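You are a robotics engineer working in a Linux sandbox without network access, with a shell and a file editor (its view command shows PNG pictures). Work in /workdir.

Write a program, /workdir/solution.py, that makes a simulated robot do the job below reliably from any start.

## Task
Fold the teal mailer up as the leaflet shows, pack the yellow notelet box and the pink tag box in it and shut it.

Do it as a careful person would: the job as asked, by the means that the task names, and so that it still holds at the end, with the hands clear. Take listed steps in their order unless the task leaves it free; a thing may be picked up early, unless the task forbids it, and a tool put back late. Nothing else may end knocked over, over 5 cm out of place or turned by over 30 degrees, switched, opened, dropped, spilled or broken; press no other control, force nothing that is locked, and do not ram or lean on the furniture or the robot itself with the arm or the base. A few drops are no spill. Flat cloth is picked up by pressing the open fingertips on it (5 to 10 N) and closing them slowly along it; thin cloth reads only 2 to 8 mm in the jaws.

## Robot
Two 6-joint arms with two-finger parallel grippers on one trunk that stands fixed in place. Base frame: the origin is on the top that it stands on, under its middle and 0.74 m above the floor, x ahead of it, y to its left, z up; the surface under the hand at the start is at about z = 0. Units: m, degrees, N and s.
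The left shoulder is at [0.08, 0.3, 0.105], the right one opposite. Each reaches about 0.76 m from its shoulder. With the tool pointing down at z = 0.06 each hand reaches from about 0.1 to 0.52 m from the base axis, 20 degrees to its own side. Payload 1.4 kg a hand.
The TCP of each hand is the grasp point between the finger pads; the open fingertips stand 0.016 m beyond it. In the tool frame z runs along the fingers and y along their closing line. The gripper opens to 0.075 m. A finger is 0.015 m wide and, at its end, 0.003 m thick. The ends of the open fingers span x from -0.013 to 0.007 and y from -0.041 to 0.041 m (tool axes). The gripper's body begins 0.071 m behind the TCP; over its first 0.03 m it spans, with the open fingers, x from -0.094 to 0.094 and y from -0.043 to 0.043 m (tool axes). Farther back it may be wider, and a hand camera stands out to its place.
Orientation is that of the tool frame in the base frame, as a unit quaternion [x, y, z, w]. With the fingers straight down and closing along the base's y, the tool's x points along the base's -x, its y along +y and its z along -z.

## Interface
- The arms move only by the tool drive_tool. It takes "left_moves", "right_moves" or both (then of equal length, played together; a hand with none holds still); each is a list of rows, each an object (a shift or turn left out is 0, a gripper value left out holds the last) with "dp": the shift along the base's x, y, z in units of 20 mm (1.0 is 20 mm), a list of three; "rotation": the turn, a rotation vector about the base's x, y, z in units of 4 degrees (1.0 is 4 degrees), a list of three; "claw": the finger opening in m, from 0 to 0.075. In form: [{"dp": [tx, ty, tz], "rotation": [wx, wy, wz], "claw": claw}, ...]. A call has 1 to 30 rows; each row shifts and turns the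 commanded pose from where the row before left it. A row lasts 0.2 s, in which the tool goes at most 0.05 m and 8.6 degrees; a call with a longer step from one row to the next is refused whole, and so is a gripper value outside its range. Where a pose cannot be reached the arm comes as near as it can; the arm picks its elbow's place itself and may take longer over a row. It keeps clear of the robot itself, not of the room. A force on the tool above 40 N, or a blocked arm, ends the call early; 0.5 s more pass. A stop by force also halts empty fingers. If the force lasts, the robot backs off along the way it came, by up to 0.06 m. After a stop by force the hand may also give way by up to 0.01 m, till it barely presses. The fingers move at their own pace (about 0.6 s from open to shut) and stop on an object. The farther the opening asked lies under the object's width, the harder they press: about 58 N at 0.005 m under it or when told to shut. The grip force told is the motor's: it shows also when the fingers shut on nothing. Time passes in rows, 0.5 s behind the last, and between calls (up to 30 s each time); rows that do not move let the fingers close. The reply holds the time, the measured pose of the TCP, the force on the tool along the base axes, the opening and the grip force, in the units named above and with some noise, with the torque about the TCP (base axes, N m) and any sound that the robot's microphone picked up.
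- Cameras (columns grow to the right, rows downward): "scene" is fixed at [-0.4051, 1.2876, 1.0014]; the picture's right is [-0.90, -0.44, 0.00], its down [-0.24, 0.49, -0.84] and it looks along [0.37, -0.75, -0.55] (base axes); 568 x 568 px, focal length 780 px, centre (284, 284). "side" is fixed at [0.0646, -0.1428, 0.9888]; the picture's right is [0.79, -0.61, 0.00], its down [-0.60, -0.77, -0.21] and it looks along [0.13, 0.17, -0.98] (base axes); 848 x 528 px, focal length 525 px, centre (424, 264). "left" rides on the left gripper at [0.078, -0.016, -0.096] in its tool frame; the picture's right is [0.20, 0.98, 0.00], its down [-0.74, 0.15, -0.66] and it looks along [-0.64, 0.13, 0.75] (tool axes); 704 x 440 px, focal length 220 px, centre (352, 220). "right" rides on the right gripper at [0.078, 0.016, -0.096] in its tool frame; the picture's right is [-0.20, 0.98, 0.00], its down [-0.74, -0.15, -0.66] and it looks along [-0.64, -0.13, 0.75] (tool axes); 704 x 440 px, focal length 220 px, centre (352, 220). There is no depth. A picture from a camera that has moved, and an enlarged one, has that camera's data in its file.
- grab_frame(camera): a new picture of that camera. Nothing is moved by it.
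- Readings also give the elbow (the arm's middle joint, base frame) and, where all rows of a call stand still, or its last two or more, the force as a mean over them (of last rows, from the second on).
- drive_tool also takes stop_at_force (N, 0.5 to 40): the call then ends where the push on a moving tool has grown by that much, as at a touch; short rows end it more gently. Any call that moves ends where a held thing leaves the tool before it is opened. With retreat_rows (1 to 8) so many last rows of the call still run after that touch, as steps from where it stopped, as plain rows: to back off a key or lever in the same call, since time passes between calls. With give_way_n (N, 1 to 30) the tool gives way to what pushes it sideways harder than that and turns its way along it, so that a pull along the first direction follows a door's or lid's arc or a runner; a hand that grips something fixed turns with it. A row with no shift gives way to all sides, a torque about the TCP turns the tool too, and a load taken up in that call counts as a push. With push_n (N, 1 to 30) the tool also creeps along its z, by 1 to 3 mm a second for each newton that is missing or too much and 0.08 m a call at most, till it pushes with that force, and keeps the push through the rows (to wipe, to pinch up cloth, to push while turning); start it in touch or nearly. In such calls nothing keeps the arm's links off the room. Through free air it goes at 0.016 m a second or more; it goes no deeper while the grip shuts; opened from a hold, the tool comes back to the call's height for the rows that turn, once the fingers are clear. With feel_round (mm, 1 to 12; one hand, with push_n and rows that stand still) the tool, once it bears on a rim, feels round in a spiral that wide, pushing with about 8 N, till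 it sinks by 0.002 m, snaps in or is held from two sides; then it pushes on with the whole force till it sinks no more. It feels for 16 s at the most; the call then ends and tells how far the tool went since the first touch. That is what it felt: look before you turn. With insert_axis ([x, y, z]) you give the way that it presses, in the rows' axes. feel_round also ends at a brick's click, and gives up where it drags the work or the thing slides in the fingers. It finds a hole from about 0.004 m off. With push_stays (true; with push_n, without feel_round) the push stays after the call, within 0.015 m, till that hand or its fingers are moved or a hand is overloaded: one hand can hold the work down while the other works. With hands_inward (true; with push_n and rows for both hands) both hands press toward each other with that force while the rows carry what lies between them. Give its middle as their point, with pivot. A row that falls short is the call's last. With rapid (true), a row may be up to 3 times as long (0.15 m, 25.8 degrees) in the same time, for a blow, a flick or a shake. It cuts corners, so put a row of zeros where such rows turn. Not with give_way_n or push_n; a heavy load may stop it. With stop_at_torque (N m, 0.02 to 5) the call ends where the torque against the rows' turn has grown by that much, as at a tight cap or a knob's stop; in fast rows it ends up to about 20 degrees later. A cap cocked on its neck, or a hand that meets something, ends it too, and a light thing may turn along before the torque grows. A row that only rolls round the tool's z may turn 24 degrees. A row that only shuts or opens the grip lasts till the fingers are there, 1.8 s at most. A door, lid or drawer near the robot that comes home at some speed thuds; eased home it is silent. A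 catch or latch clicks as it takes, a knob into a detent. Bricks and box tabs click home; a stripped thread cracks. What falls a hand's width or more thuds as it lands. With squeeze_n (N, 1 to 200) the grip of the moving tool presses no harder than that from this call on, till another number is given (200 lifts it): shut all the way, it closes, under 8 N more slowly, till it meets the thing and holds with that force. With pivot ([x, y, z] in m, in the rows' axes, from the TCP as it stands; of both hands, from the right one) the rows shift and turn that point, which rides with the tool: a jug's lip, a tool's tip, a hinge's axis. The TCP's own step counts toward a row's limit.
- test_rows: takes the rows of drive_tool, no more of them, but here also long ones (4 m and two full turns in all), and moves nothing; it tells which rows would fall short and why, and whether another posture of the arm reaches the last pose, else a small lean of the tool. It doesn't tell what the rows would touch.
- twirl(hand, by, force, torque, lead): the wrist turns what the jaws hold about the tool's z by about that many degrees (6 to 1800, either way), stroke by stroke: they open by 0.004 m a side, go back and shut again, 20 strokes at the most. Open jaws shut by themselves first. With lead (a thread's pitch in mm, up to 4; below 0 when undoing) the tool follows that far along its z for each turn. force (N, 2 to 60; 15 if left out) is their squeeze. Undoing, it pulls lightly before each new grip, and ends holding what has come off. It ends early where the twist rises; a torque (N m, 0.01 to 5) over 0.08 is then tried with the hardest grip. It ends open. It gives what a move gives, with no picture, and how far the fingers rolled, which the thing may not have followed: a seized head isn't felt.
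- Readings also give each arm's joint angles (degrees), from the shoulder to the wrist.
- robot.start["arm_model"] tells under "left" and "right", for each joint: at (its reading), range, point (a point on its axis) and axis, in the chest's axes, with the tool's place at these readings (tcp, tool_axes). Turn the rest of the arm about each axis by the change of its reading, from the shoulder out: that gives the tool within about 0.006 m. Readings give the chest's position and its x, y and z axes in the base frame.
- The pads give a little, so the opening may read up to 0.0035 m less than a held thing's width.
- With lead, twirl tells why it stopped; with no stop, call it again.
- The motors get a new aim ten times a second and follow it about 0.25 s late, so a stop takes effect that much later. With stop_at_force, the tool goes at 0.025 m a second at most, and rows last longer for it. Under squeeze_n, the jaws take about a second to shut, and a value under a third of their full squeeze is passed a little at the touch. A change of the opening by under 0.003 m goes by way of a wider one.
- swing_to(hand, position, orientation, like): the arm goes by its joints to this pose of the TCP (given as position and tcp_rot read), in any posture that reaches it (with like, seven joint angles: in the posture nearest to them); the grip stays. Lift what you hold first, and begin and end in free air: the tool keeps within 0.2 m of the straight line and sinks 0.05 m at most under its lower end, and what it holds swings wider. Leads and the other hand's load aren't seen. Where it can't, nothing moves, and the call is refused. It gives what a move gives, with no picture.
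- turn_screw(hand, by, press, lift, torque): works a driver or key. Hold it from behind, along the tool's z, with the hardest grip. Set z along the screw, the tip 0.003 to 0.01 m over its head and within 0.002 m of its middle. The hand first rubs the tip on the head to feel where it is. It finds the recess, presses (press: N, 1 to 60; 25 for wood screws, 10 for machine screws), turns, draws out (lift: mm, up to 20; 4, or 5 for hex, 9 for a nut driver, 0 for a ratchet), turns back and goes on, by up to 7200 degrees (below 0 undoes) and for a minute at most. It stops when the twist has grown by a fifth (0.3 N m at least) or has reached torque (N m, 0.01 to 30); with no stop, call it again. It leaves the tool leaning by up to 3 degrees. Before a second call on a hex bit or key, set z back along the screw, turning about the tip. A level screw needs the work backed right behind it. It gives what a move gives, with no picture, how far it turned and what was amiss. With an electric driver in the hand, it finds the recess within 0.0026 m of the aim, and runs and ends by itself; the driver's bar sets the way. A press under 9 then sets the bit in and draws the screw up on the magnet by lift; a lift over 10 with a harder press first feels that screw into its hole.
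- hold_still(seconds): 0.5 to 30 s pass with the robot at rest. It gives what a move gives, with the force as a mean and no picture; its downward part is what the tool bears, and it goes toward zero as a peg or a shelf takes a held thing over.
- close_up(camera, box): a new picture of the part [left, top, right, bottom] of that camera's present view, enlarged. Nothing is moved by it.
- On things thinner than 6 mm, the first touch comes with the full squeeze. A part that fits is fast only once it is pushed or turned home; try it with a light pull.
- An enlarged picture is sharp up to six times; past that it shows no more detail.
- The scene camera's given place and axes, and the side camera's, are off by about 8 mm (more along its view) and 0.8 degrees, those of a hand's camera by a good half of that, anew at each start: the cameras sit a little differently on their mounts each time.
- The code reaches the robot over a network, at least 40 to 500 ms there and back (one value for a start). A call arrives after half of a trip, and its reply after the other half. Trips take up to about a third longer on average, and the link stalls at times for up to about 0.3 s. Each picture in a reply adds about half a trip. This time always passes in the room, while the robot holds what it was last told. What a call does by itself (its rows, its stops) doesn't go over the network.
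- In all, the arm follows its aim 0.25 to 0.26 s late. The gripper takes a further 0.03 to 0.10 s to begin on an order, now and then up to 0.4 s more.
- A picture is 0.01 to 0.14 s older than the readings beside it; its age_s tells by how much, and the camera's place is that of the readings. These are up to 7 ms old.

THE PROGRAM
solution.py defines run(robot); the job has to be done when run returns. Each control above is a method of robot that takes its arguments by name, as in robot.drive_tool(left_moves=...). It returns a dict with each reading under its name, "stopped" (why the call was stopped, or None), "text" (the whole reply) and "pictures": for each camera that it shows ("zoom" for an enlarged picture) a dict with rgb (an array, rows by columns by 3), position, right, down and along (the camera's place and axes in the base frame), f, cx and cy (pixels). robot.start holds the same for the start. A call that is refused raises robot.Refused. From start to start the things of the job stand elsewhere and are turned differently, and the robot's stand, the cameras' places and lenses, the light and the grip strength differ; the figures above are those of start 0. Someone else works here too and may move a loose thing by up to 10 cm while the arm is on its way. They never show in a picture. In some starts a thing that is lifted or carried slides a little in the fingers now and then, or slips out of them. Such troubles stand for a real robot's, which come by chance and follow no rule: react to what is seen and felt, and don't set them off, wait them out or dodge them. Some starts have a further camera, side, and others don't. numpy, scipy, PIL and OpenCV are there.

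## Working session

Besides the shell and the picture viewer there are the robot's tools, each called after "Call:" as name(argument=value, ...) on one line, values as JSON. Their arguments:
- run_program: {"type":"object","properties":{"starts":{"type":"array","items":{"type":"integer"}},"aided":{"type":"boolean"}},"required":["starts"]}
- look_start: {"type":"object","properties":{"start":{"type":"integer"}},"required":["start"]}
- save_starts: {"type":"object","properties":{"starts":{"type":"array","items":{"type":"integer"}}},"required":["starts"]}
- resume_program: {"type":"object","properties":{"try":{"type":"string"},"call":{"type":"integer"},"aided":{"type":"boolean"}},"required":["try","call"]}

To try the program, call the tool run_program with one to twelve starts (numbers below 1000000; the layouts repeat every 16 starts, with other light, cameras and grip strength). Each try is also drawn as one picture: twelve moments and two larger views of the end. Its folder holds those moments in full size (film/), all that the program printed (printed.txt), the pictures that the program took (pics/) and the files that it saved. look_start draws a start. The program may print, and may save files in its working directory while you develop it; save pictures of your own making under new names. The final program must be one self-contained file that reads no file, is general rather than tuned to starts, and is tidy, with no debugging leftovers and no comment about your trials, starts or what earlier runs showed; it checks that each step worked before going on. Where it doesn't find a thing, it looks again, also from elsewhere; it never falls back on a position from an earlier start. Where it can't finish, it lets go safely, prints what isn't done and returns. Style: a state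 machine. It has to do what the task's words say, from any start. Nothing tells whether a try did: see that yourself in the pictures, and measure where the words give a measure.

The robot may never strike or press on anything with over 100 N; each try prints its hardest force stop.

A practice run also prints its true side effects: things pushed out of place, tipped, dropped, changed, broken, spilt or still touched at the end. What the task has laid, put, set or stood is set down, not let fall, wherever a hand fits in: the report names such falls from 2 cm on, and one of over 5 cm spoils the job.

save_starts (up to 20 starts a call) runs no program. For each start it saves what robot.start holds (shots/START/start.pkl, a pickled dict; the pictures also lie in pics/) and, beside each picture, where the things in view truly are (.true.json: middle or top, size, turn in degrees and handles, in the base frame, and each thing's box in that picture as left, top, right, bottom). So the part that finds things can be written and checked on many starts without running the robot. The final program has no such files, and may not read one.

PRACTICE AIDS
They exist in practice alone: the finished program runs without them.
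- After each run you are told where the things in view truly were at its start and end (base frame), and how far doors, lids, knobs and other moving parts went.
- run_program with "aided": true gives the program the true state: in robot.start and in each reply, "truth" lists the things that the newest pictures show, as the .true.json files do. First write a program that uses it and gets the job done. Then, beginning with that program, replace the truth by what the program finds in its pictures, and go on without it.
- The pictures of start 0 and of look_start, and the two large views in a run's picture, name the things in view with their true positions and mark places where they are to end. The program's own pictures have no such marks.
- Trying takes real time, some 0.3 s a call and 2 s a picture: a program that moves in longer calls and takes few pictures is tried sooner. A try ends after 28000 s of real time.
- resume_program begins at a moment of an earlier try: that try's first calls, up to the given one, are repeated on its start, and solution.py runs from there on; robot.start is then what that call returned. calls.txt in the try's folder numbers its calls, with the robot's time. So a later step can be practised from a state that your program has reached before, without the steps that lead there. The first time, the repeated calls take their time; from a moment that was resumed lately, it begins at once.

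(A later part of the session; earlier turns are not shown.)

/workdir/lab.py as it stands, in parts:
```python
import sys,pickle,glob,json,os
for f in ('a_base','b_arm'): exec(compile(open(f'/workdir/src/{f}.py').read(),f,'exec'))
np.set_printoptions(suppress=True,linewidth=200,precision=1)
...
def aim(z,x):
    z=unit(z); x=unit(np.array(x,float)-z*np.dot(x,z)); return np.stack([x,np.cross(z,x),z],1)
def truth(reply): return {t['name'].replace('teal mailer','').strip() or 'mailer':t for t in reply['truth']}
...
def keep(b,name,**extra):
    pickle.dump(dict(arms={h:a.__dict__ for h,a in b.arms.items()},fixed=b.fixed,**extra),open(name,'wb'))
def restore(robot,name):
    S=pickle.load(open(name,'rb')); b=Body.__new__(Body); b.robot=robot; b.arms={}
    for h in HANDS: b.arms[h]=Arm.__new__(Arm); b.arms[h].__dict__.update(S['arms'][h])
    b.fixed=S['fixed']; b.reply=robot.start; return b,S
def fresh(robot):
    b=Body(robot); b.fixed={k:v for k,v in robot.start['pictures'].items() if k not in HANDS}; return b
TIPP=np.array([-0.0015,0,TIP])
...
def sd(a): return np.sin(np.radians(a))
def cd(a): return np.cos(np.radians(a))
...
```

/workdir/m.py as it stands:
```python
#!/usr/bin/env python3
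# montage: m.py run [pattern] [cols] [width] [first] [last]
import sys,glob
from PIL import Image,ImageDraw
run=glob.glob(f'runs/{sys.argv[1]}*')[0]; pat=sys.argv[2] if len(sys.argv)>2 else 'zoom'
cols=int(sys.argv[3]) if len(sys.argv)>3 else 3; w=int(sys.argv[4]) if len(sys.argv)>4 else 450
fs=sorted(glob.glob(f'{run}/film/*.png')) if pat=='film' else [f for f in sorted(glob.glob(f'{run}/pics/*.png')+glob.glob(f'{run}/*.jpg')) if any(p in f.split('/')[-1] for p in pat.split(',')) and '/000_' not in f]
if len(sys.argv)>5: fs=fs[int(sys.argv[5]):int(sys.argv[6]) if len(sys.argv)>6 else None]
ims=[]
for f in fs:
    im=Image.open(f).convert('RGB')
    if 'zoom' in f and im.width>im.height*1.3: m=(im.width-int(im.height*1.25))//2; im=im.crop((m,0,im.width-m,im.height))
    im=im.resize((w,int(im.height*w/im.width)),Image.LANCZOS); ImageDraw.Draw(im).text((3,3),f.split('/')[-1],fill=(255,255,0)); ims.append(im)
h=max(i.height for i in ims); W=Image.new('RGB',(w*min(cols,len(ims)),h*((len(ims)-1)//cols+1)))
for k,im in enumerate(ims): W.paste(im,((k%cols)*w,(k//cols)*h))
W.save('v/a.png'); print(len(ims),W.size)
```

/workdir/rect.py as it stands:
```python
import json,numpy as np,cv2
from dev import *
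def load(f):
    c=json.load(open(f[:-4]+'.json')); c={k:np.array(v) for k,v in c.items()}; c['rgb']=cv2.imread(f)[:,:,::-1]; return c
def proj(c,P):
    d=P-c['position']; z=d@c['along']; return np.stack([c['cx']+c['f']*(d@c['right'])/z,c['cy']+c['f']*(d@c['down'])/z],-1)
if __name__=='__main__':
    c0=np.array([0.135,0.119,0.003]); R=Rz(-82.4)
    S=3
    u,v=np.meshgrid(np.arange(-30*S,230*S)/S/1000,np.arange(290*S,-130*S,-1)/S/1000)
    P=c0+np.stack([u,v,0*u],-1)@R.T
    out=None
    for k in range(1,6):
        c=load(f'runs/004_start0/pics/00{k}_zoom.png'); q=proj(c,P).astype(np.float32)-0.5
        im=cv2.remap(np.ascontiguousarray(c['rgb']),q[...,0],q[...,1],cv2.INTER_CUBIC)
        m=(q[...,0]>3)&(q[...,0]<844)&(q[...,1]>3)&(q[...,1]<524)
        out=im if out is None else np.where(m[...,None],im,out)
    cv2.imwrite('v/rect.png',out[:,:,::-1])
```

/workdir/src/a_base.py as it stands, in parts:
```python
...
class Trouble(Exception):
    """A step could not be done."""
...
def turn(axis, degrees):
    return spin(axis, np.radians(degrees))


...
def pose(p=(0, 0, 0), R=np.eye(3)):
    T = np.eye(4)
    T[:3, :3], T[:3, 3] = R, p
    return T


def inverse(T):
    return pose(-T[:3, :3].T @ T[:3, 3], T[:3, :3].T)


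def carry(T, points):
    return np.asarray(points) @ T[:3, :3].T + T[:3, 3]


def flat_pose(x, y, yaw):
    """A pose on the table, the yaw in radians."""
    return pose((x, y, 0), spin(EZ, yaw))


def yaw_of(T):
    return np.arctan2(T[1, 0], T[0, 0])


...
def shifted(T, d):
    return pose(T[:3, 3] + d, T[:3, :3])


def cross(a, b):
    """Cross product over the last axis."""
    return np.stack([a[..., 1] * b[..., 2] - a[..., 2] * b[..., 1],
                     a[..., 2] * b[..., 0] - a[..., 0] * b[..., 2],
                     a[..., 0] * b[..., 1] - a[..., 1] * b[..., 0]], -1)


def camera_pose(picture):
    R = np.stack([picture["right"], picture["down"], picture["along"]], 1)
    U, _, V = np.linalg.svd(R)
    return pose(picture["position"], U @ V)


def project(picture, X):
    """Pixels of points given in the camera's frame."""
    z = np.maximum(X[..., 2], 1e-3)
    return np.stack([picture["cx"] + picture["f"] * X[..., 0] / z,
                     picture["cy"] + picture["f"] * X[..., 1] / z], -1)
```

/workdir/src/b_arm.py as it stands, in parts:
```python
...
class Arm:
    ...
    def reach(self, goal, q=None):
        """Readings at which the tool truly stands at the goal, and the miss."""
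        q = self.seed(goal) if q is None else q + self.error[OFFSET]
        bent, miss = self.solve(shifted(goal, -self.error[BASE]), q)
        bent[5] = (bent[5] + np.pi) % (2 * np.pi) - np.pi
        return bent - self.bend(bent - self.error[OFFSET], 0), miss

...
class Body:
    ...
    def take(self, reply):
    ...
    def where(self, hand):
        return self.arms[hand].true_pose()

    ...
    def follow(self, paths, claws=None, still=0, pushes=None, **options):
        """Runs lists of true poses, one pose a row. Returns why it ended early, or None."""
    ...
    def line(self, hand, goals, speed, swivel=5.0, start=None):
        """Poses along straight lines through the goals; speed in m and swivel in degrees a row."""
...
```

View /workdir/v/a.png

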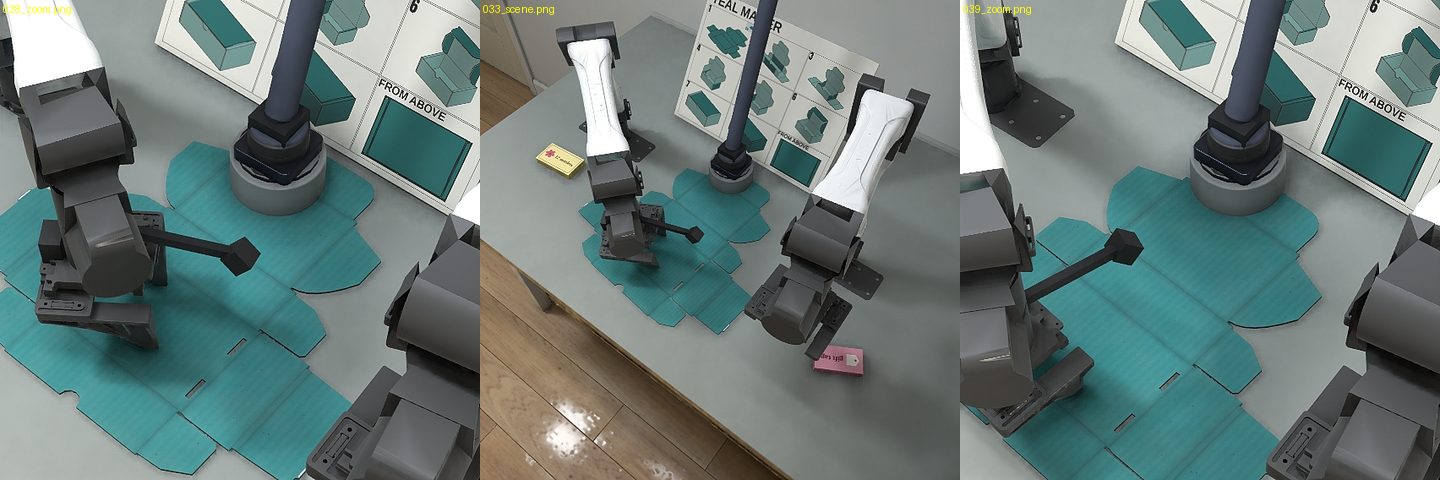

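```bash
cd /workdir; python3 -c "import mujoco" 2>&1 | tail -1
cat > src/c_mailer.py <<'EOF'


# ---------------------------------------------------------------- the mailer
# Its frame lies on the table under the middle of its floor: x along the front wall, y toward the lid.
# A side is -1 (left) or 1 (right), an end -1 (front) or 1 (back). Its measures are in mm.

CARD = 3.0
END_FOLD, SIDE_FOLD, EAR_FOLD, WING_FOLD = 56.5, 88.3, 85.0, 77.0
RIM_FOLD, LINER_FOLD, LINER_EDGE = 146.4, 153.1, 208.8
LID_FOLD, TUCK_FOLD = 114.4, 224.0
SIDES = ENDS = (-1, 1)
WALL_NAME = {-1: "front wall", 1: "back wall"}
SIDE_NAME = {-1: "left", 1: "right"}


def ear_name(side, end):
    return f"{SIDE_NAME[side]} {WALL_NAME[end].split()[0]} ear"


def strip_names(side):
    return [f"{SIDE_NAME[side]} {part}" for part in ("outer wall", "wall top", "inner wall")]


def wing_name(side):
    return f"{SIDE_NAME[side]} lid wing"


class Panel:
    """A piece of the blank. It lies outward of its fold and turns up about it."""

    def __init__(self, parent, outward, fold, corners):
        corners = np.array(corners, float)
        following = np.roll(corners, -1, 0)
        if np.sum(corners[:, 0] * following[:, 1] - corners[:, 1] * following[:, 0]) < 0:
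            corners = corners[::-1]
        self.parent, self.corners = parent, corners * MM
        self.axis = np.cross(outward, EZ)
        self.pivot = (fold * outward + CARD / 2 * EZ) * MM


def cut_blank():
    def mirrored(half, axis):
        flip = (-1, 1) if axis == 0 else (1, -1)
        return np.vstack([half, np.array(half)[::-1] * flip])

    wall = [(85.3, END_FOLD), (85.3, LID_FOLD)]
    notch = [(10.7, LID_FOLD), (7.6, 106.8), (2.5, 104.0)]
    ear = [(EAR_FOLD, 59.5), (133, 59.8), (137, 63.9), (137, 96.6), (112.3, 110.3), (EAR_FOLD, 112.3)]
    wing = [(WING_FOLD, 117), (84.6, 118.7), (91.3, 121.7), (101.3, 128.7), (113, 142.8), (125.7, 162.8),
            (125.7, 200.3), (WING_FOLD, 217.6)]
    tuck = [(72.5, TUCK_FOLD), (72.5, 252), (70.8, 261), (66, 268.8), (58.5, 273.7), (50, 275.5)]
    strip = [(SIDE_FOLD, [(SIDE_FOLD, END_FOLD), (93.6, 57.8), (RIM_FOLD, 57.8)]),
             (RIM_FOLD, [(RIM_FOLD, 53.5), (LINER_FOLD, 53.5)]),
             (LINER_FOLD, [(LINER_FOLD, 53.3), (LINER_EDGE, 50.8)])]
    panels = {"floor": Panel(None, EY, 0, mirrored([(SIDE_FOLD, -END_FOLD), (SIDE_FOLD, END_FOLD)], 0)),
              "front wall": Panel("floor", -EY, END_FOLD, mirrored(wall + notch, 0) * (1, -1)),
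              "back wall": Panel("floor", EY, END_FOLD, mirrored(wall, 0)),
              "lid": Panel("back wall", EY, LID_FOLD, mirrored([(77.5, LID_FOLD), (77.5, TUCK_FOLD)], 0)),
              "tuck flap": Panel("lid", EY, TUCK_FOLD, mirrored(tuck, 0))}
    for side in SIDES:
        for end in ENDS:
            panels[ear_name(side, end)] = Panel(WALL_NAME[end], side * EX, EAR_FOLD, np.array(ear) * (side, end))
        panels[wing_name(side)] = Panel("lid", side * EX, WING_FOLD, np.array(wing) * (side, 1))
        parent = "floor"
        for name, (fold, half) in zip(strip_names(side), strip):
            panels[name] = Panel(parent, side * EX, fold, mirrored(half, 1) * (side, 1))
            parent = name
    return panels


PANELS = cut_blank()


def panel_poses(folds):
    """Where each panel has gone from its place in the flat blank, for fold angles in degrees."""
    poses = {"floor": np.eye(4)}
    for name, panel in PANELS.items():
        if panel.parent:
            R = turn(panel.axis, folds.get(name, 0))
            poses[name] = poses[panel.parent] @ pose(panel.pivot - R @ panel.pivot, R)
    return poses
EOF
cat > chk.py <<'EOF'
"""offline clearance check of tool poses (mailer frame) against the articulated mailer"""
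from lab import *
import matplotlib; matplotlib.use('Agg')
EOF
python3 -c "import matplotlib; print(matplotlib.__version__)"; python3 - <<'EOF'
import pickle,numpy as np
S=pickle.load(open('/workdir/shots/6/start.pkl','rb'))
m=S['arm_model']['left']
for k in m: print(k,m[k])
EOF
```

```text
at [0.5, 25.0, 0.0, 77.38, 77.9, 89.03, 0.93]
range [[-148.0, 173.0], [-88.0, 118.0], [0.0, 0.0], [2.0, 175.0], [-88.0, 88.0], [2.0, 178.0], [-118.0, 118.0]]
point [[0.06, 0.3, -0.0409], [0.08, 0.2998, 0.0], [0.08, 0.2998, 0.0], [0.1916, 0.2988, 0.2393], [0.4437, 0.2966, 0.2454], [0.4829, 0.2963, 0.1712], [0.4432, 0.296, 0.1361]]
axis [[0.0, 0.0, -1.0], [0.0088, 1.0, 0.0], [0.0, 0.0, 0.0], [0.0088, 1.0, 0.0], [0.0088, 1.0, 0.0], [1.0, -0.0088, -0.0048], [0.005, 0.017, 0.9998]]
slides [False, False, False, False, False, False, False]
tcp [0.3985, 0.2935, 0.0053]
tool_axes [[-1.0, -0.0075, 0.0051], [-0.0076, 0.9998, -0.0169], [-0.005, -0.017, -0.9998]]Traceback (most recent call last):
  File "<string>", line 1, in <module>
    import matplotlib; print(matplotlib.__version__)
    ^^^^^^^^^^^^^^^^^
ModuleNotFoundError: No module named 'matplotlib'
```

```bash
cd /workdir; python3 -c "import mujoco; print(mujoco.__version__)"; python3 -m pip list 2>/dev/null | head -40
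```

```text
3.10.0
```

```bash
cd /workdir; sed -i "s/for f in ('a_base','b_arm'):/for f in ('a_base','b_arm','c_mailer'):/" lab.py; cat > chk.py <<'EOF'
"""offline clearance check of tool poses (mailer frame) against the articulated mailer"""
from lab import *
def cloud(opening):
    P=[];G=[]
    for h in np.r_[0:20:3,20:88:5]:
        x0=np.interp(h,[0,46,61,72,87],[-8,-46,-64,-96,-96]); t=np.interp(h,[0,28,68,87],[2.3,7,23,23])
        for x in np.linspace(x0,5,int((5-x0)/6)+2):
            for s in (-1,1):
                for y in (0,t): P.append((x,s*(opening/2+y),16-h)); G.append('tip' if h<12 else 'finger')
    for x in np.linspace(-98,6,12):
        for y in np.linspace(-42,42,9):
            for z in (-71,-91): P.append((x,y,z)); G.append('body')
    for a in np.arange(0,6.28,0.4):
        for z in np.arange(-91,-200,-12): P.append((-44+30*np.cos(a),30*np.sin(a),z)); G.append('motor')
    for s in (-1,1):
      for d in np.array(np.meshgrid(*[[-13,13]]*3)).reshape(3,-1).T: P.append(np.array([83,s*17,-105])+d); G.append('cam')
      for t in np.linspace(0,1,8): P.append(np.array([83,s*17,-105])*t+(1-t)*np.array([-16,0,-115])); G.append('cam')
    return np.array(P,float)*MM,np.array(G)
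def poly_dist(X,C):
    a=C;b=np.roll(C,-1,0);d=b-a
    t=np.clip(((X[:,None,:2]-a)*d).sum(2)/((d*d).sum(1)+1e-12),0,1); e=np.linalg.norm(X[:,None,:2]-a-t[...,None]*d,axis=2).min(1)
    y=X[:,None,1]; c=((a[:,1]>y)!=(b[:,1]>y))&(X[:,None,0]<a[:,0]+(y-a[:,1])*d[:,0]/(d[:,1]+1e-15)); inside=c.sum(1)%2==1
    return np.hypot(np.where(inside,0,e),X[:,2]-0.0015)-0.0015
def clear(T,opening,folds,show=8):
    P,G=cloud(opening); X=carry(T,P); out={}
    for n,M in panel_poses(folds).items():
        d=poly_dist(carry(inverse(M),X),PANELS[n].corners); d[G=='tip']=1
        k=d.argmin()
        if d[k]*1000<show: out[n+'/'+G[k]]=round(d[k]*1000)
    z=np.where(G=='tip',1,X[:,2]); z[G=='finger']+=0.01; k=z.argmin()
    if z[k]*1000<show+10: out['table/'+G[k]]=round(z[k]*1000)
    return out
def between(T1,o1,T2,o2):
    from scipy.spatial import cKDTree
    return round(cKDTree(carry(T1,cloud(o1)[0])).query(carry(T2,cloud(o2)[0]))[0].min()*1000)
START=pickle.load(open('/workdir/shots/6/start.pkl','rb'))
ARMS={h:Arm(START,h) for h in HANDS}
def ik(h,T,B=flat_pose(0.215,0,-np.pi/2)):
    a=ARMS[h]; q,m=a.reach(B@T); s=np.degrees(np.minimum(q-a.limits[:,0],a.limits[:,1]-q)); return 'MISS' if m>1e-3 else f'slack {s.min():.0f} j{s.argmin()}'
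def grip(side,tilt=0,lean=0,roll=0):
    return turn(EX,lean)@turn(EY,side*tilt)@turn(EZ,-side*roll)@aim(-EZ,side*EX)
def at(p,R,off=TIPP): return pose(np.array(p)*MM-R@off,R)
H={-1:'left',1:'right'}
def rep(name,s,p,R,opening,folds,B=flat_pose(0.215,0,-np.pi/2),off=TIPP):
    T=at(p,R,off); print(name,np.round(p),ik(H[s],T,B),clear(T,opening,folds)); return T
EOF
cat > d1.py <<'EOF'
from chk import *
B1=flat_pose(0.15,0,-np.pi/2)
print('back wall lift')
for tilt in (45,55):
  for a in (0,15,30,50,70,90,105):
    f={'front wall':50,'back wall':a}
    r=58 if a<=30 else 40
    u=-105 if a<=30 else -80
    p=(u,56.5+r*cd(a)+5*sd(a)+(5 if a<30 else 0),max(0,r*sd(a)-3*cd(a)))
    T=rep(f't{tilt} a{a}',-1,p,grip(-1,tilt,0,90),0,f,B1)
    T2=at((-70,-15,3),grip(1,40,15)); 
    if tilt==55: print('   holder',ik('right',T2,B1),clear(T2,0,f),between(T,0,T2,0))
print('crease back')
hold=at((180,0,3),grip(1,35,0))
for a in (45,60,90,120,140,160):
    f={'front wall':50,'back wall':a}; r=42
    p=(-72,56.5+r*cd(a)+5*sd(a),r*sd(a)-3*cd(a))
    rep(f'a{a}',-1,p,grip(-1,55 if a<100 else 30,0,90),0,f); print('   holder',ik('right',hold),clear(hold,70,f))
print('crease front')
for a in (50,70,90,120,140,160):
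    f={'front wall':a,'back wall':90}; r=42
    p=(-20,-56.5-r*cd(a)-3*sd(a),r*sd(a)-3*cd(a))
    T=rep(f'a{a}',-1,p,grip(-1,25,20),0,f); print('   holder',clear(hold,70,f),between(T,0,hold,70))
print('ears')
hold=at((45,0,3),grip(1,30,0)); print(ik('right',hold),clear(hold,50,{'front wall':90,'back wall':90}))
for e in (-1,1):
  for a in (0,30,60,90,120,150,168):
    f={'front wall':90,'back wall':90,ear_name(-1,e):a}; r=40
    p=(-85-r*cd(a)-8*sd(a),e*(56.5-r*sd(a)+4*cd(a)),22)
    T=rep(f'e{e} a{a}',-1,p,grip(-1,45,22 if e>0 else 0),0,f); print('      ',between(T,0,hold,50))
EOF
python3 d1.py
```

```text
back wall lift
t45 a0 [-105.  120.    0.] slack 37 j2 {'left back ear/finger': 4, 'left lid wing/finger': 7, 'table/finger': 15}
t45 a15 [-105.  119.   12.] slack 38 j2 {'left back ear/finger': 4, 'left lid wing/finger': 0}
t45 a30 [-105.  109.   26.] slack 38 j2 {'left back ear/finger': 3, 'left lid wing/finger': 0}
t45 a50 [-80.  86.  29.] slack 33 j2 {'back wall/finger': 0, 'left back ear/finger': -1, 'left lid wing/finger': -1}
t45 a70 [-80.  75.  37.] slack 32 j2 {'back wall/finger': -1, 'left back ear/finger': -1, 'left lid wing/finger': -1}
t45 a90 [-80.  62.  40.] slack 30 j2 {'back wall/finger': 0, 'left back ear/finger': 0, 'left lid wing/finger': 0}
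t45 a105 [-80.  51.  39.] slack 27 j2 {'back wall/finger': 0, 'left back ear/finger': -1, 'left lid wing/finger': 4}
t55 a0 [-105.  120.    0.] slack 34 j2 {'left back ear/finger': 4, 'left lid wing/finger': 6, 'table/finger': 13}
   holder slack 38 j2 {'floor/finger': 4, 'table/cam': 15} 98
t55 a15 [-105.  119.   12.] slack 34 j4 {'left back ear/finger': 4, 'left lid wing/finger': 1}
   holder slack 38 j2 {'floor/finger': 4, 'table/cam': 15} 95
t55 a30 [-105.  109.   26.] slack 34 j2 {'left back ear/finger': 2, 'left lid wing/finger': 3}
   holder slack 38 j2 {'floor/finger': 4, 'table/cam': 15} 90
t55 a50 [-80.  86.  29.] slack 28 j2 {'back wall/finger': 1, 'left back ear/finger': -1, 'left lid wing/finger': -1}
   holder slack 38 j2 {'floor/finger': 4, 'table/cam': 15} 59
t55 a70 [-80.  75.  37.] slack 26 j2 {'back wall/finger': 1, 'left back ear/finger': -1, 'left lid wing/finger': 0}
   holder slack 38 j2 {'floor/finger': 4, 'table/cam': 15} 57
t55 a90 [-80.  62.  40.] slack 24 j2 {'back wall/finger': 1, 'left back ear/finger': 0, 'left lid wing/body': 1}
   holder slack 38 j2 {'floor/finger': 4, 'table/cam': 15} 59
t55 a105 [-80.  51.  39.] slack 21 j2 {'back wall/finger': 1, 'left back ear/finger': -1, 'left lid wing/finger': 6}
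   holder slack 38 j2 {'floor/finger': 4, 'table/cam': 15} 57
crease back
a45 [-72.  90.  28.] slack 36 j4 {'back wall/finger': -1, 'lid/finger': 3, 'left back ear/finger': -1, 'left lid wing/body': -1}
   holder slack 25 j2 {'right inner wall/finger': 6}
a60 [-72.  82.  35.] slack 36 j4 {'back wall/finger': -1, 'lid/finger': 4, 'left back ear/finger': -1, 'left lid wing/finger': -1}
   holder slack 25 j2 {'right inner wall/finger': 6}
a90 [-72.  62.  42.] slack 36 j4 {'back wall/finger': 0, 'lid/finger': 5, 'left back ear/finger': 0, 'left lid wing/finger': 0}
   holder slack 25 j2 {'right inner wall/finger': 6}
a120 [-72.  40.  38.] slack 48 j2 {'back wall/finger': 1, 'lid/finger': 4, 'left back ear/finger': 2, 'left lid wing/finger': 6}
   holder slack 25 j2 {'right inner wall/finger': 6}
a140 [-72.  28.  29.] slack 44 j2 {'back wall/finger': 3, 'lid/finger': 7, 'left back ear/finger': 4}
   holder slack 25 j2 {'right inner wall/finger': 6}
a160 [-72.  19.  17.] slack 41 j2 {'back wall/finger': 6, 'left back ear/finger': 7}
   holder slack 25 j2 {'right inner wall/finger': 6}
crease front
a50 [-20. -86.  30.] slack 39 j2 {'front wall/finger': -1}
   holder {'right inner wall/finger': 6} 121
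a70 [-20. -74.  38.] slack 40 j2 {'front wall/finger': -1}
   holder {'right inner wall/finger': 6} 119
a90 [-20. -60.  42.] slack 41 j2 {'front wall/finger': 0}
   holder {'right inner wall/finger': 6} 118
a120 [-20. -38.  38.] slack 41 j2 {'front wall/finger': 4}
   holder {'right inner wall/finger': 6} 115
a140 [-20. -26.  29.] slack 40 j2 {'front wall/finger': 7}
   holder {'right inner wall/finger': 6} 112
a160 [-20. -18.  17.] slack 38 j2 {}
   holder {'right inner wall/finger': 6} 112
ears
slack 39 j2 {'floor/finger': 7, 'front wall/finger': 7, 'back wall/finger': 7, 'lid/finger': 7, 'right front ear/finger': 8, 'right back ear/finger': 8, 'right lid wing/finger': 7}
e-1 a0 [-125.  -60.   22.] slack 15 j2 {'left front ear/finger': -1}
       115
e-1 a30 [-124.  -40.   22.] slack 18 j2 {'left front ear/finger': -1}
       113
e-1 a60 [-112.  -24.   22.] slack 21 j2 {'left front ear/finger': 1}
       101
e-1 a90 [-93. -16.  22.] slack 22 j2 {'left front ear/finger': 3}
       83
e-1 a120 [-72. -20.  22.] slack 23 j2 {'left front ear/finger': 1}
       63
e-1 a150 [-54. -33.  22.] slack 23 j2 {'front wall/finger': 6, 'left front ear/finger': -1}
       47
e-1 a168 [-48. -44.  22.] slack 22 j2 {'front wall/finger': -1, 'left front ear/finger': -1}
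       40
e1 a0 [-125.   60.   22.] slack 18 j2 {'left back ear/finger': -1, 'left lid wing/body': 4, 'table/cam': 18}
       113
e1 a30 [-124.   40.   22.] slack 14 j2 {'left back ear/finger': -1, 'table/cam': 18}
       111
e1 a60 [-112.   24.   22.] slack 13 j2 {'left back ear/finger': -1, 'table/cam': 18}
       99
e1 a90 [-93.  16.  22.] slack 13 j2 {'left back ear/finger': 3, 'table/cam': 18}
       80
e1 a120 [-72.  20.  22.] slack 15 j2 {'left back ear/finger': 5, 'table/cam': 18}
       60
e1 a150 [-54.  33.  22.] slack 19 j2 {'left back ear/finger': 5, 'left lid wing/body': 7, 'table/cam': 18}
       42
e1 a168 [-48.  44.  22.] slack 21 j2 {'back wall/finger': 8, 'lid/body': 6, 'left back ear/finger': 3, 'left lid wing/body': -1, 'table/cam': 18}
       36
```

```bash
cd /workdir; python3 m.py 015 right 2 704 0 4
```

```text
4 (1408, 880)
```

View /workdir/v/a.png

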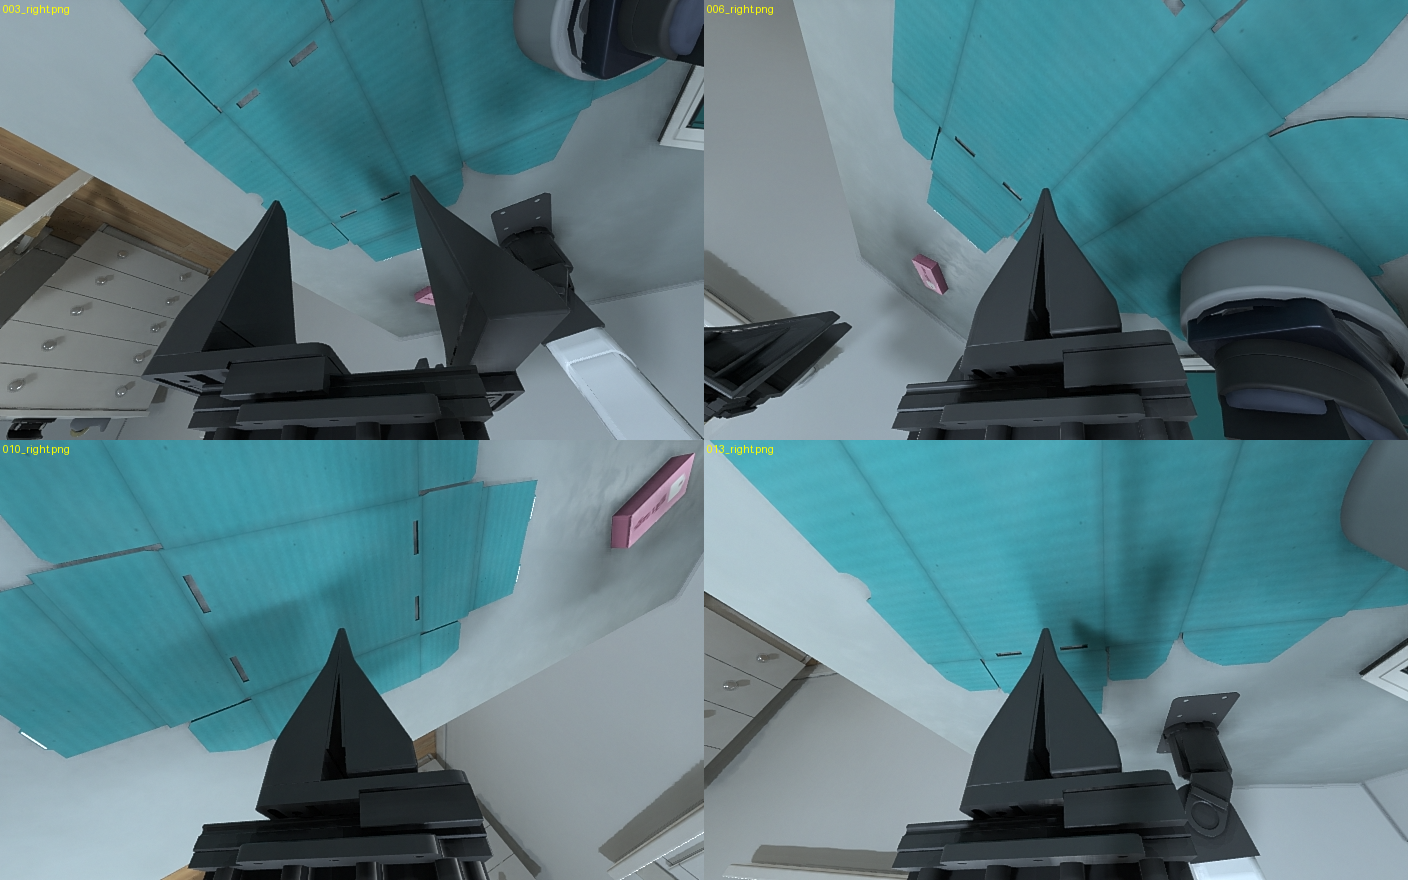

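```bash
cd /workdir; cat > job.py <<'EOF'
from lab import *
HAND_AT={-1:'left',1:'right'}
def grip(side,tilt=0,lean=0,roll=0):
    return turn(EX,lean)@turn(EY,side*tilt)@turn(EZ,-side*roll)@aim(-EZ,side*EX)
def at(p,R,off=TIP_POINT): return pose(np.array(p,float)*MM-R@off,R)
def pad(R,toward,opening):
    "tool point at the tip of the pad of the finger that lies toward that direction"
    return TIP_POINT+EY*np.sign(R[:,1]@toward)*opening/2
class Job:
    def __init__(s,b): s.b=b; s.B=None; s.folds={}; s.cam='side'
    def note(s):
        T=truth(s.b.reply)
        for k,v in T.items():
            if 'now' in v: s.folds[k]=v['now']
        if 'mailer' in T:
            m=T['mailer']; B=flat_pose(*m['centre'][:2],np.radians(m['yaw']))
            P=[(PANELS[k].pivot[:2],T[k]['pivot'][:2]) for k in ('front wall','back wall','left outer wall','right outer wall') if k in T]+[((0,0),m['centre'][:2])]
            if len(P)>2 and m['tilt']<2:
                a,c=np.array(P).transpose(1,0,2); a0=a-a.mean(0); c0=c-c.mean(0)
                y=np.arctan2((a0[:,0]*c0[:,1]-a0[:,1]*c0[:,0]).sum(),(a0*c0).sum()); y0=np.radians(m['yaw']); y=y0+np.clip((y-y0+np.pi)%(2*np.pi)-np.pi,-.009,.009)
                B=flat_pose(*m['centre'][:2],y)
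            s.Bt=B; s.tilt=m['tilt']
    def look(s,half=0.16,p=(0,0,0.04)):
        c=s.b.fixed[s.cam]; X=carry(inverse(camera_pose(c)),carry(s.B,p)); u,v=project(c,X); h=c['f']*half/X[2]; H,W=c['rgb'].shape[:2]
        r=s.b.robot.close_up(camera=s.cam,box=[max(0,int(u-h*1.2)),max(0,int(v-h)),min(W,int(u+h*1.2)),min(H,int(v+h))])
        s.b.reply=dict(s.b.reply,truth=r['truth']); s.note()
    def sync(s): s.note(); s.B=s.Bt
    def say(s,t,h=None,keys=None):
        s.note(); d=inverse(s.B)@s.Bt
        f={''.join(w[0] for w in k.split())+('t' if k.endswith('top') else ''):round(v) for k,v in s.folds.items() if abs(v)>1.5 and (keys is None or any(x in k for x in keys))}
        print(t,' '.join(f'{k}{v}' for k,v in f.items()),f'B {d[0,3]*1000:.0f},{d[1,3]*1000:.0f},{np.degrees(yaw_of(d)):.0f}'+(f' tilt{s.tilt}' if s.tilt else ''),*((np.round(s.tip(h)).astype(int),np.round(s.B[:3,:3].T@s.b.arms[h].force).astype(int)) if h else ()))
    def tip(s,h,off=TIP_POINT): return carry(inverse(s.B)@s.b.where(h),off)/MM
    def check(s,why):
        if why: print('STOP',why[:150])
    def move(s,h,*goals,speed=0.02,claw=None,still=0,push=None,start=None):
        path=s.b.line(h,[s.B@g for g in goals],speed,8,None if start is None else s.B@start)
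        s.check(s.b.follow({h:path},None if claw is None else {h:claw},still,None if push is None else {h:s.B[:3,:3]@push}))
    def trace(s,h,poses,claw=None,still=0,push=None):
        s.check(s.b.follow({h:[s.B@g for g in poses]},None if claw is None else {h:claw},still,None if push is None else {h:np.array(push)@s.B[:3,:3].T}))
    def press(s,h,T,F,claw=None,via=()):
        s.move(h,*via,shifted(T,0.012*EZ),speed=0.03,claw=claw,still=1)
        s.trace(h,[shifted(T,z*MM*EZ) for z in (9,6,3,0,0,0,0,0)],push=np.outer([0,0,0,0,.25,.5,.75,1],-F*EZ))
    def off(s,h,*then,rise=0.03):
        T=inverse(s.B)@s.b.where(h); s.trace(h,[T,T]+s.b.line(h,[shifted(T,rise*EZ),*then],0.03,8,T))
    def standby(s,side): return at((side*215,-30,130),grip(side,10))
    def lift(s,h,hinge,out,radius,R0,opening,top=26,N=7,tries=4):
        """lift flap by friction of the pad; hinge point mm, outward dir"""
        ax=np.cross(out,EZ); off=pad(R0,out,opening) if opening else TIP_POINT
        def P(a,r,t): return at(hinge+r*(out*cd(a)+EZ*sd(a))-2*EZ,turn(ax,-t)@R0,off)
        t0=-7 if opening else -5
        for k in range(tries):
            T=P(0,radius+8,t0)
            s.press(h,T,3,claw=opening,via=[shifted(T,0.035*EZ)]); z0=s.tip(h,off)
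            s.trace(h,[P(0,radius+d,t0) for d in (6,4,2,0,0,0)],push=[-out*N*f-2*EZ for f in (.3,.5,.7,.9,1,1)],still=1)
            p=s.tip(h,off); r=(p-hinge)@out; o=f'seat z{z0[2]:.1f} r{r:.1f}'
            if abs(r-radius)>6: print(o,'bad'); s.move(h,P(25,radius,t0)); continue
            A=[a for a in (0,0,0,1,2,3,4,5,6,8,10,12,14,17,20,23,26,30,34) if a<=top]
            s.trace(h,[P(a,r,t0+0.4*a) for a in A],push=[N*(-out*cd(a)-EZ*sd(a)*0.5)+EZ for a in A])
            p=s.tip(h,off)-hinge; r2=np.hypot(p@out,p[2]); s.say(o+f' r2 {r2:.1f} z {p[2]:.0f}',keys=['wall'])
            if r2>r-8: return P,r
            s.move(h,P(40,radius+15,t0))
        raise Trouble('lift')
EOF
cat > solution.py <<'EOF'
import sys; sys.path.insert(0,'/workdir')
from job import *
def run(robot):
    b,S=restore(robot,'/workdir/runs/006_start6/state.pkl'); j=Job(b); j.B=flat_pose(0.148,0.029,np.radians(-101.8))
    j.move('left',j.standby(-1),speed=0.04)
    j.press('right',at((-40,8,2),grip(1,35,-15)),15,claw=0,via=[at((-40,8,50),grip(1,35,-15))]); j.look(); j.say('held','right')
    R0=grip(-1); hinge=np.array([-58,-56.5,0]); op=0.04
    P,r=j.lift('left',hinge,-EY,58,R0,op)
    j.look(0.1,(-0.05,-0.06,0.03))
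    A=[(30,r,5,6),(35,r,8,5),(40,r,11,4),(46,r,14,3),(52,r-2,15,2),(60,r-6,14,2),(68,r-12,12,2),(76,r-18,8,2),(83,r-22,4,2),(88,r-24,0,2)]
    j.trace('left',[P(a,rr,t) for a,rr,t,f in A],push=[EY*f for a,rr,t,f in A],still=1); j.say('raised','left')
    T=at((-58,-56.5,30),R0)
    ops=np.linspace(op,0,6)[1:]
    j.trace('left',[at((-58,-58,30),R0,pad(R0,-EY,o)) for o in ops[:-1]]+[T]*3,claw=ops); j.say(f"grasped {b.arms['left'].width}",'left')
    j.off('right',j.standby(1)); j.look(); j.sync()
    G=inverse(j.B)@b.where('left'); G=pose(G[:3,3],R0)
    def drag(to):
        path=[X@G for X in b.line('left',[to],0.008,4,j.B)]; j.check(b.follow({'left':path},still=1)); j.B=to; j.say('dragged','left')
    drag(flat_pose(0.15,0,-np.pi/2)); j.sync()
    j.press('right',at((45,96,2),grip(1,40,-8)),15,via=[at((45,96,50),grip(1,40,-8))])
    pv=PANELS['back wall'].pivot
    def tilted(a):
        Rf=turn(EX,-a); M=pose(pv-Rf@pv,Rf); f=carry(M,PANELS['front wall'].pivot); Rt=turn(EX,-0.45*a)
        return pose(f,Rt)@shifted(G,-PANELS['front wall'].pivot)
    j.trace('left',[tilted(a) for a in np.arange(0,46,3)]); j.say('tilt45','left')
    j.trace('left',[tilted(a) for a in np.arange(48,88,4)],still=1); j.say('tilt85','left'); j.look()
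    j.trace('left',[tilted(a) for a in np.r_[np.arange(80,0,-5),0]],still=1); j.say('down','left')
    j.off('right',at((120,70,40),grip(1,45,0)),j.standby(1),rise=0.012); j.say('off'); j.look(); j.sync()
    G=inverse(j.B)@b.where('left'); G=pose(G[:3,3],R0)
    drag(flat_pose(0.215,0,-np.pi/2))
    j.trace('left',[G]*3,claw=0.07); j.off('left',j.standby(-1),rise=0.06); j.look(); j.say('free')
    keep(b,'state.pkl')
EOF
```

```text
(no output)
```

Call:
resume_program(try="runs/006_start6", call=36, aided=true)

```text
start 6: the program crashed; ended at 111 s after 20 calls; force stops 0; side effects: order box is still touched; order box front is still touched; picture: runs/016_start6/film.png
truly, at the start (base frame, m): teal mailer middle [0.148, 0.029, 0.002], turned -102.0 degrees; yellow notelet box middle [0.258, 0.342, 0.009], turned -118.0 degrees; teal mailer inside top [0.152, 0.028, 0.003], turned -102.0 degrees; pink tag box middle [0.237, -0.314, 0.009], turned 84.0 degrees; teal mailer left lid wing middle [0.335, 0.09, 0.002], turned to 0.0 degrees (shut 90.0, open 0.0); teal mailer right lid wing middle [0.295, -0.102, 0.002], turned to 0.0 degrees (shut 90.0, open 0.0); teal mailer left back ear middle [0.253, 0.119, 0.002], turned to 0.0 degrees (shut 90.0, open 0.0); teal mailer left inner wall middle [0.185, 0.206, 0.002], turned to 0.0 degrees (shut 90.0, open 0.0); teal mailer left wall top middle [0.179, 0.175, 0.002], turned to 0.0 degrees (shut 90.0, open 0.0); teal mailer left outer wall middle [0.172, 0.144, 0.002], turned to -0.0 degrees (shut 90.0, open 0.0); teal mailer tuck flap middle [0.393, -0.022, 0.002], turned to -0.0 degrees (shut 90.0, open 0.0); teal mailer right back ear middle [0.208, -0.096, 0.002], turned to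 0.0 degrees (shut 90.0, open 0.0); mailer leaflet middle [0.556, 0.011, 0.133], turned -80.0 degrees; teal mailer lid middle [0.314, -0.006, 0.002], turned to -0.0 degrees (shut 90.0, open 0.0); teal mailer right inner wall middle [0.111, -0.149, 0.002], turned to 0.0 degrees (shut 90.0, open 0.0); teal mailer back wall middle [0.232, 0.011, 0.002], turned to -0.0 degrees (shut 90.0, open 0.0)
truly, at the end (base frame, m): teal mailer middle [0.149, 0.032, 0.002], turned -102.0 degrees; yellow notelet box middle [0.258, 0.342, 0.009], turned -118.0 degrees; teal mailer inside top [0.153, 0.031, 0.003], turned -102.0 degrees; pink tag box middle [0.237, -0.314, 0.009], turned 84.0 degrees; teal mailer left front ear middle [0.089, 0.156, 0.002], turned to 0.0 degrees (shut 90.0, open 0.0); teal mailer front wall middle [0.066, 0.049, 0.002], turned to 0.0 degrees (shut 90.0, open 0.0); teal mailer back wall middle [0.233, 0.014, 0.002], turned to 0.0 degrees (shut 90.0, open 0.0); teal mailer left outer wall middle [0.173, 0.147, 0.002], turned to 0.0 degrees (shut 90.0, open 0.0); teal mailer left back ear middle [0.254, 0.122, 0.002], turned to 0.0 degrees (shut 90.0, open 0.0); teal mailer left wall top middle [0.18, 0.178, 0.002], turned to -0.0 degrees (shut 90.0, open 0.0); teal mailer right outer wall middle [0.125, -0.083, 0.002], turned to 0.0 degrees (shut 90.0, open 0.0); teal mailer left inner wall middle [0.187, 0.209, 0.002], turned to -0.0 degrees (shut 90.0, open 0.0); teal mailer right back ear middle [0.209, -0.093, 0.002], turned to 0.0 degrees (shut 90.0, open 0.0); teal mailer lid middle [0.315, -0.003, 0.002], turned to -0.0 degrees (shut 90.0, open 0.0); teal mailer right front ear middle [0.044, -0.058, 0.002], turned to 0.0 degrees (shut 90.0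, open 0.0); teal mailer left lid wing middle [0.336, 0.093, 0.002], turned to 0.0 degrees (shut 90.0, open 0.0)
truly, parts that move: teal mailer left lid wing turns from 90 (shut) to 0 (open) degrees: 0 at the start, 0 to 0 on the way, 0 at the end; teal mailer right lid wing turns from 90 (shut) to 0 (open) degrees: 0 at the start, 0 to 0 on the way, 0 at the end; teal mailer left back ear turns from 90 (shut) to 0 (open) degrees: 0 at the start, 0 to 0 on the way, 0 at the end; teal mailer left inner wall turns from 90 (shut) to 0 (open) degrees: 0 at the start, 0 to 0 on the way, -0 at the end; teal mailer left wall top turns from 90 (shut) to 0 (open) degrees: 0 at the start, 0 to 0 on the way, -0 at the end; teal mailer left outer wall turns from 90 (shut) to 0 (open) degrees: -0 at the start, -0 to -0 on the way, 0 at the end; teal mailer tuck flap turns from 90 (shut) to 0 (open) degrees: -0 at the start, -0 to -0 on the way, -0 at the end; teal mailer right back ear turns from 90 (shut) to 0 (open) degrees: 0 at the start, 0 to 0 on the way, 0 at the end
hort by 0.032 m and 4.0 degrees)
seat z12.1 r69.0 bad
STOP left hand out of reach, approached as far as the arm can: row 1 (row 1: the arm would meet the robot's body; short by 0.015 m and 1.0 degrees)
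STOP left hand out of reach, approached as far as the arm can: row 1 (row 1: the arm would meet the robot's body; short by 0.037 m and 4.0 degrees)
STOP left hand out of reach, approached as far as the arm can: row 1 (row 1: the arm would meet the robot's body; short by 0.03 m and 4.0 degrees)
STOP left hand out of reach, approached as far as the arm can: row 1 (row 1: the arm would meet the robot's body; short by 0.028 m and 4.0 degrees)
seat z11.8 r68.6 bad
STOP left hand out of reach, approached as far as the arm can: row 1 (row 1: the arm would meet the robot's body; short by 0.013 m and 2.0 degrees)
STOP left hand out of reach, approached as far as the arm can: row 1 (row 1: the arm would meet the robot's body; short by 0.036 m and 4.0 degrees)
STOP left hand out of reach, approached as far as the arm can: row 1 (row 1: the arm would meet the robot's body; short by 0.033 m and 4.0 degrees)
STOP left hand out of reach, approached as far as the arm can: row 1 (row 1: the arm would meet the robot's body; short by 0.031 m and 4.0 degrees)
seat z11.7 r68.8 bad
STOP left hand out of reach, approached as far as the arm can: row 1 (row 1: the arm would meet the robot's body; short by 0.013 m and 2.0 degrees)
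STOP left hand out of reach, approached as far as the arm can: row 1 (row 1: the arm would meet the robot's body; short by 0.036 m and 4.0 degrees)
STOP left hand out of reach, approached as far as the arm can: row 1 (row 1: the arm would meet the robot's body; short by 0.028 m and 5.0 degrees)
STOP left hand out of reach, approached as far as the arm can: row 1 (row 1: the arm would meet the robot's body; short by 0.029 m and 4.0 degrees)
seat z11.7 r68.8 bad
STOP left hand out of reach, approached as far as the arm can: row 1 (row 1: the arm would meet the robot's body; short by 0.013 m and 2.0 degrees)
Traceback (most recent call last):
  File "solution.py", line 8, in run
    P,r=j.lift('left',hinge,-EY,58,R0,op)
        ~~~~~~^^^^^^^^^^^^^^^^^^^^^^^^^^^
  File "/workdir/job.py", line 62, in lift
    raise Trouble('lift')
lab.Trouble: lift
```

```bash
cd /workdir; cat > solution.py <<'EOF'
import sys,re; sys.path.insert(0,'/workdir')
from job import *
def run(robot):
    b=fresh(robot); rng=np.random.default_rng(1); D=[]
    def sw(h,T):
        b.take(robot.swing_to(hand=h,position=T[:3,3].tolist(),orientation=Rotation.from_matrix(T[:3,:3]).as_quat().tolist()))
    def row(A,B):
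        g=gap(A,B); return {'dp':(g[:3]/0.02).tolist(),'rotation':(np.degrees(g[3:])/4).tolist()}
    def probe(h,H,A,d,kind):
        r=robot.test_rows(**{h+'_moves':[row(H,A)]+[{'dp':(d/0.02).tolist()}]*29}); t=r['text']
        m=re.search(r'\(row (\d+): ([^;]*); short by ([\d.]+) m',t)
        D.append((kind,h,A,d,(int(m[1]),m[2],float(m[3])) if m else None,{k:(a.q.copy(),a.width) for k,a in b.arms.items()}))
    HL=pose((0.25,0.3,0.15),DOWN); HR=pose((0.25,-0.3,0.15),DOWN); sw('left',HL); sw('right',HR)
    robot.drive_tool(left_moves=[{'claw':0}]*3,right_moves=[{'claw':0}]*3)
    for k in range(70):
        az=rng.uniform(-10,85); z=rng.choice([0.016,0.016,0.06,0.12,0.2]); n=np.array([cd(az),sd(az),0])
        R=turn(EX,-rng.uniform(0,30)*rng.integers(2))@turn(EZ,rng.uniform(-70,70))@aim(-EZ,EY)
        probe('left',HL,pose(n*0.19+z*EZ,R),-n*0.006,'post')
    for k in range(6):
        T=pose((0.22,-0.03,0.03),turn(EX,rng.uniform(0,40))@turn(EZ,rng.uniform(-50,50))@aim(-EZ,-EY)); sw('right',T)
        for i in range(12):
            az=rng.uniform(20,160); n=np.array([cd(az),sd(az),0]); R=turn(EX,-rng.uniform(0,40))@turn(EZ,rng.uniform(-80,80))@aim(-EZ,EY)
            probe('left',HL,pose(T[:3,3]+n*0.21,R),-n*0.006,'arm')
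    pickle.dump(D,open('probe.pkl','wb')); print(len(D),set(d[4][1] for d in D if d[4]))
EOF
```

```text
(no output)
```

Call:
run_program(starts=[6])

```text
start 6: the program ran to its end; ended at 38 s after 151 calls; force stops 0; side effects: order box back is still touched; picture: runs/017_start6/film.png
truly, at the start (base frame, m): teal mailer middle [0.148, 0.029, 0.002], turned -102.0 degrees; yellow notelet box middle [0.258, 0.342, 0.009], turned -118.0 degrees; teal mailer inside top [0.152, 0.028, 0.003], turned -102.0 degrees; pink tag box middle [0.237, -0.314, 0.009], turned 84.0 degrees; teal mailer left lid wing middle [0.335, 0.09, 0.002], turned to 0.0 degrees (shut 90.0, open 0.0); teal mailer right lid wing middle [0.295, -0.102, 0.002], turned to 0.0 degrees (shut 90.0, open 0.0); teal mailer left back ear middle [0.253, 0.119, 0.002], turned to 0.0 degrees (shut 90.0, open 0.0); teal mailer left inner wall middle [0.185, 0.206, 0.002], turned to 0.0 degrees (shut 90.0, open 0.0); teal mailer left wall top middle [0.179, 0.175, 0.002], turned to 0.0 degrees (shut 90.0, open 0.0); teal mailer left outer wall middle [0.172, 0.144, 0.002], turned to -0.0 degrees (shut 90.0, open 0.0); teal mailer tuck flap middle [0.393, -0.022, 0.002], turned to -0.0 degrees (shut 90.0, open 0.0); teal mailer right back ear middle [0.208, -0.096, 0.002], turned to 0.0 degrees (shut 90.0, open 0.0); mailer leaflet middle [0.556, 0.011, 0.133], turned -80.0 degrees; teal mailer lid middle [0.314, -0.006, 0.002], turned to -0.0 degrees (shut 90.0, open 0.0); teal mailer right inner wall middle [0.111, -0.149, 0.002], turned to 0.0 degrees (shut 90.0, open 0.0); teal mailer back wall middle [0.232, 0.011, 0.002], turned to -0.0 degrees (shut 90.0, open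 0.0)
truly, at the end (base frame, m): teal mailer middle [0.147, 0.031, 0.002], turned -102.0 degrees; yellow notelet box middle [0.258, 0.342, 0.009], turned -118.0 degrees; teal mailer inside top [0.151, 0.03, 0.003], turned -102.0 degrees; pink tag box middle [0.237, -0.314, 0.009], turned 84.0 degrees; teal mailer back wall middle [0.231, 0.013, 0.002], turned to -0.0 degrees (shut 90.0, open 0.0); teal mailer right back ear middle [0.207, -0.094, 0.002], turned to 0.1 degrees (shut 90.0, open 0.0); teal mailer right lid wing middle [0.294, -0.1, 0.002], turned to 0.0 degrees (shut 90.0, open 0.0); teal mailer lid middle [0.313, -0.004, 0.002], turned to 0.0 degrees (shut 90.0, open 0.0); teal mailer right outer wall middle [0.123, -0.084, 0.002], turned to 0.0 degrees (shut 90.0, open 0.0); teal mailer right wall top middle [0.116, -0.116, 0.002], turned to -0.0 degrees (shut 90.0, open 0.0); teal mailer tuck flap middle [0.391, -0.02, 0.002], turned to -0.0 degrees (shut 90.0, open 0.0); teal mailer right inner wall middle [0.11, -0.147, 0.002], turned to -0.0 degrees (shut 90.0, open 0.0); teal mailer left back ear middle [0.252, 0.121, 0.002], turned to 0.0 degrees (shut 90.0, open 0.0); teal mailer left lid wing middle [0.334, 0.092, 0.002], turned to 0.0 degrees (shut 90.0, open 0.0); teal mailer left inner wall middle [0.185, 0.209, 0.002], turned to -0.0 degrees (shut 90.0, open 0.0); teal mailer right front ear middle [0.042, -0.059, 0.002], turned to 0.0 degrees (shut 90.0, open 0.0)
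truly, parts that move: teal mailer left lid wing turns from 90 (shut) to 0 (open) degrees: 0 at the start, 0 to 0 on the way, 0 at the end; teal mailer right lid wing turns from 90 (shut) to 0 (open) degrees: 0 at the start, 0 to 0 on the way, 0 at the end; teal mailer left back ear turns from 90 (shut) to 0 (open) degrees: 0 at the start, 0 to 0 on the way, 0 at the end; teal mailer left inner wall turns from 90 (shut) to 0 (open) degrees: 0 at the start, 0 to 0 on the way, -0 at the end; teal mailer left wall top turns from 90 (shut) to 0 (open) degrees: 0 at the start, 0 to 0 on the way, 0 at the end; teal mailer left outer wall turns from 90 (shut) to 0 (open) degrees: -0 at the start, -0 to -0 on the way, -0 at the end; teal mailer tuck flap turns from 90 (shut) to 0 (open) degrees: -0 at the start, -0 to -0 on the way, -0 at the end; teal mailer right back ear turns from 90 (shut) to 0 (open) degrees: 0 at the start, 0 to 0.1 on the way, 0.1 at the end
142 {'joint 4 at its end (1 is at the shoulder)', "the arm would meet the robot's body", 'joint 6 at its end (1 is at the shoulder)', 'the arm would meet the other arm'}
```

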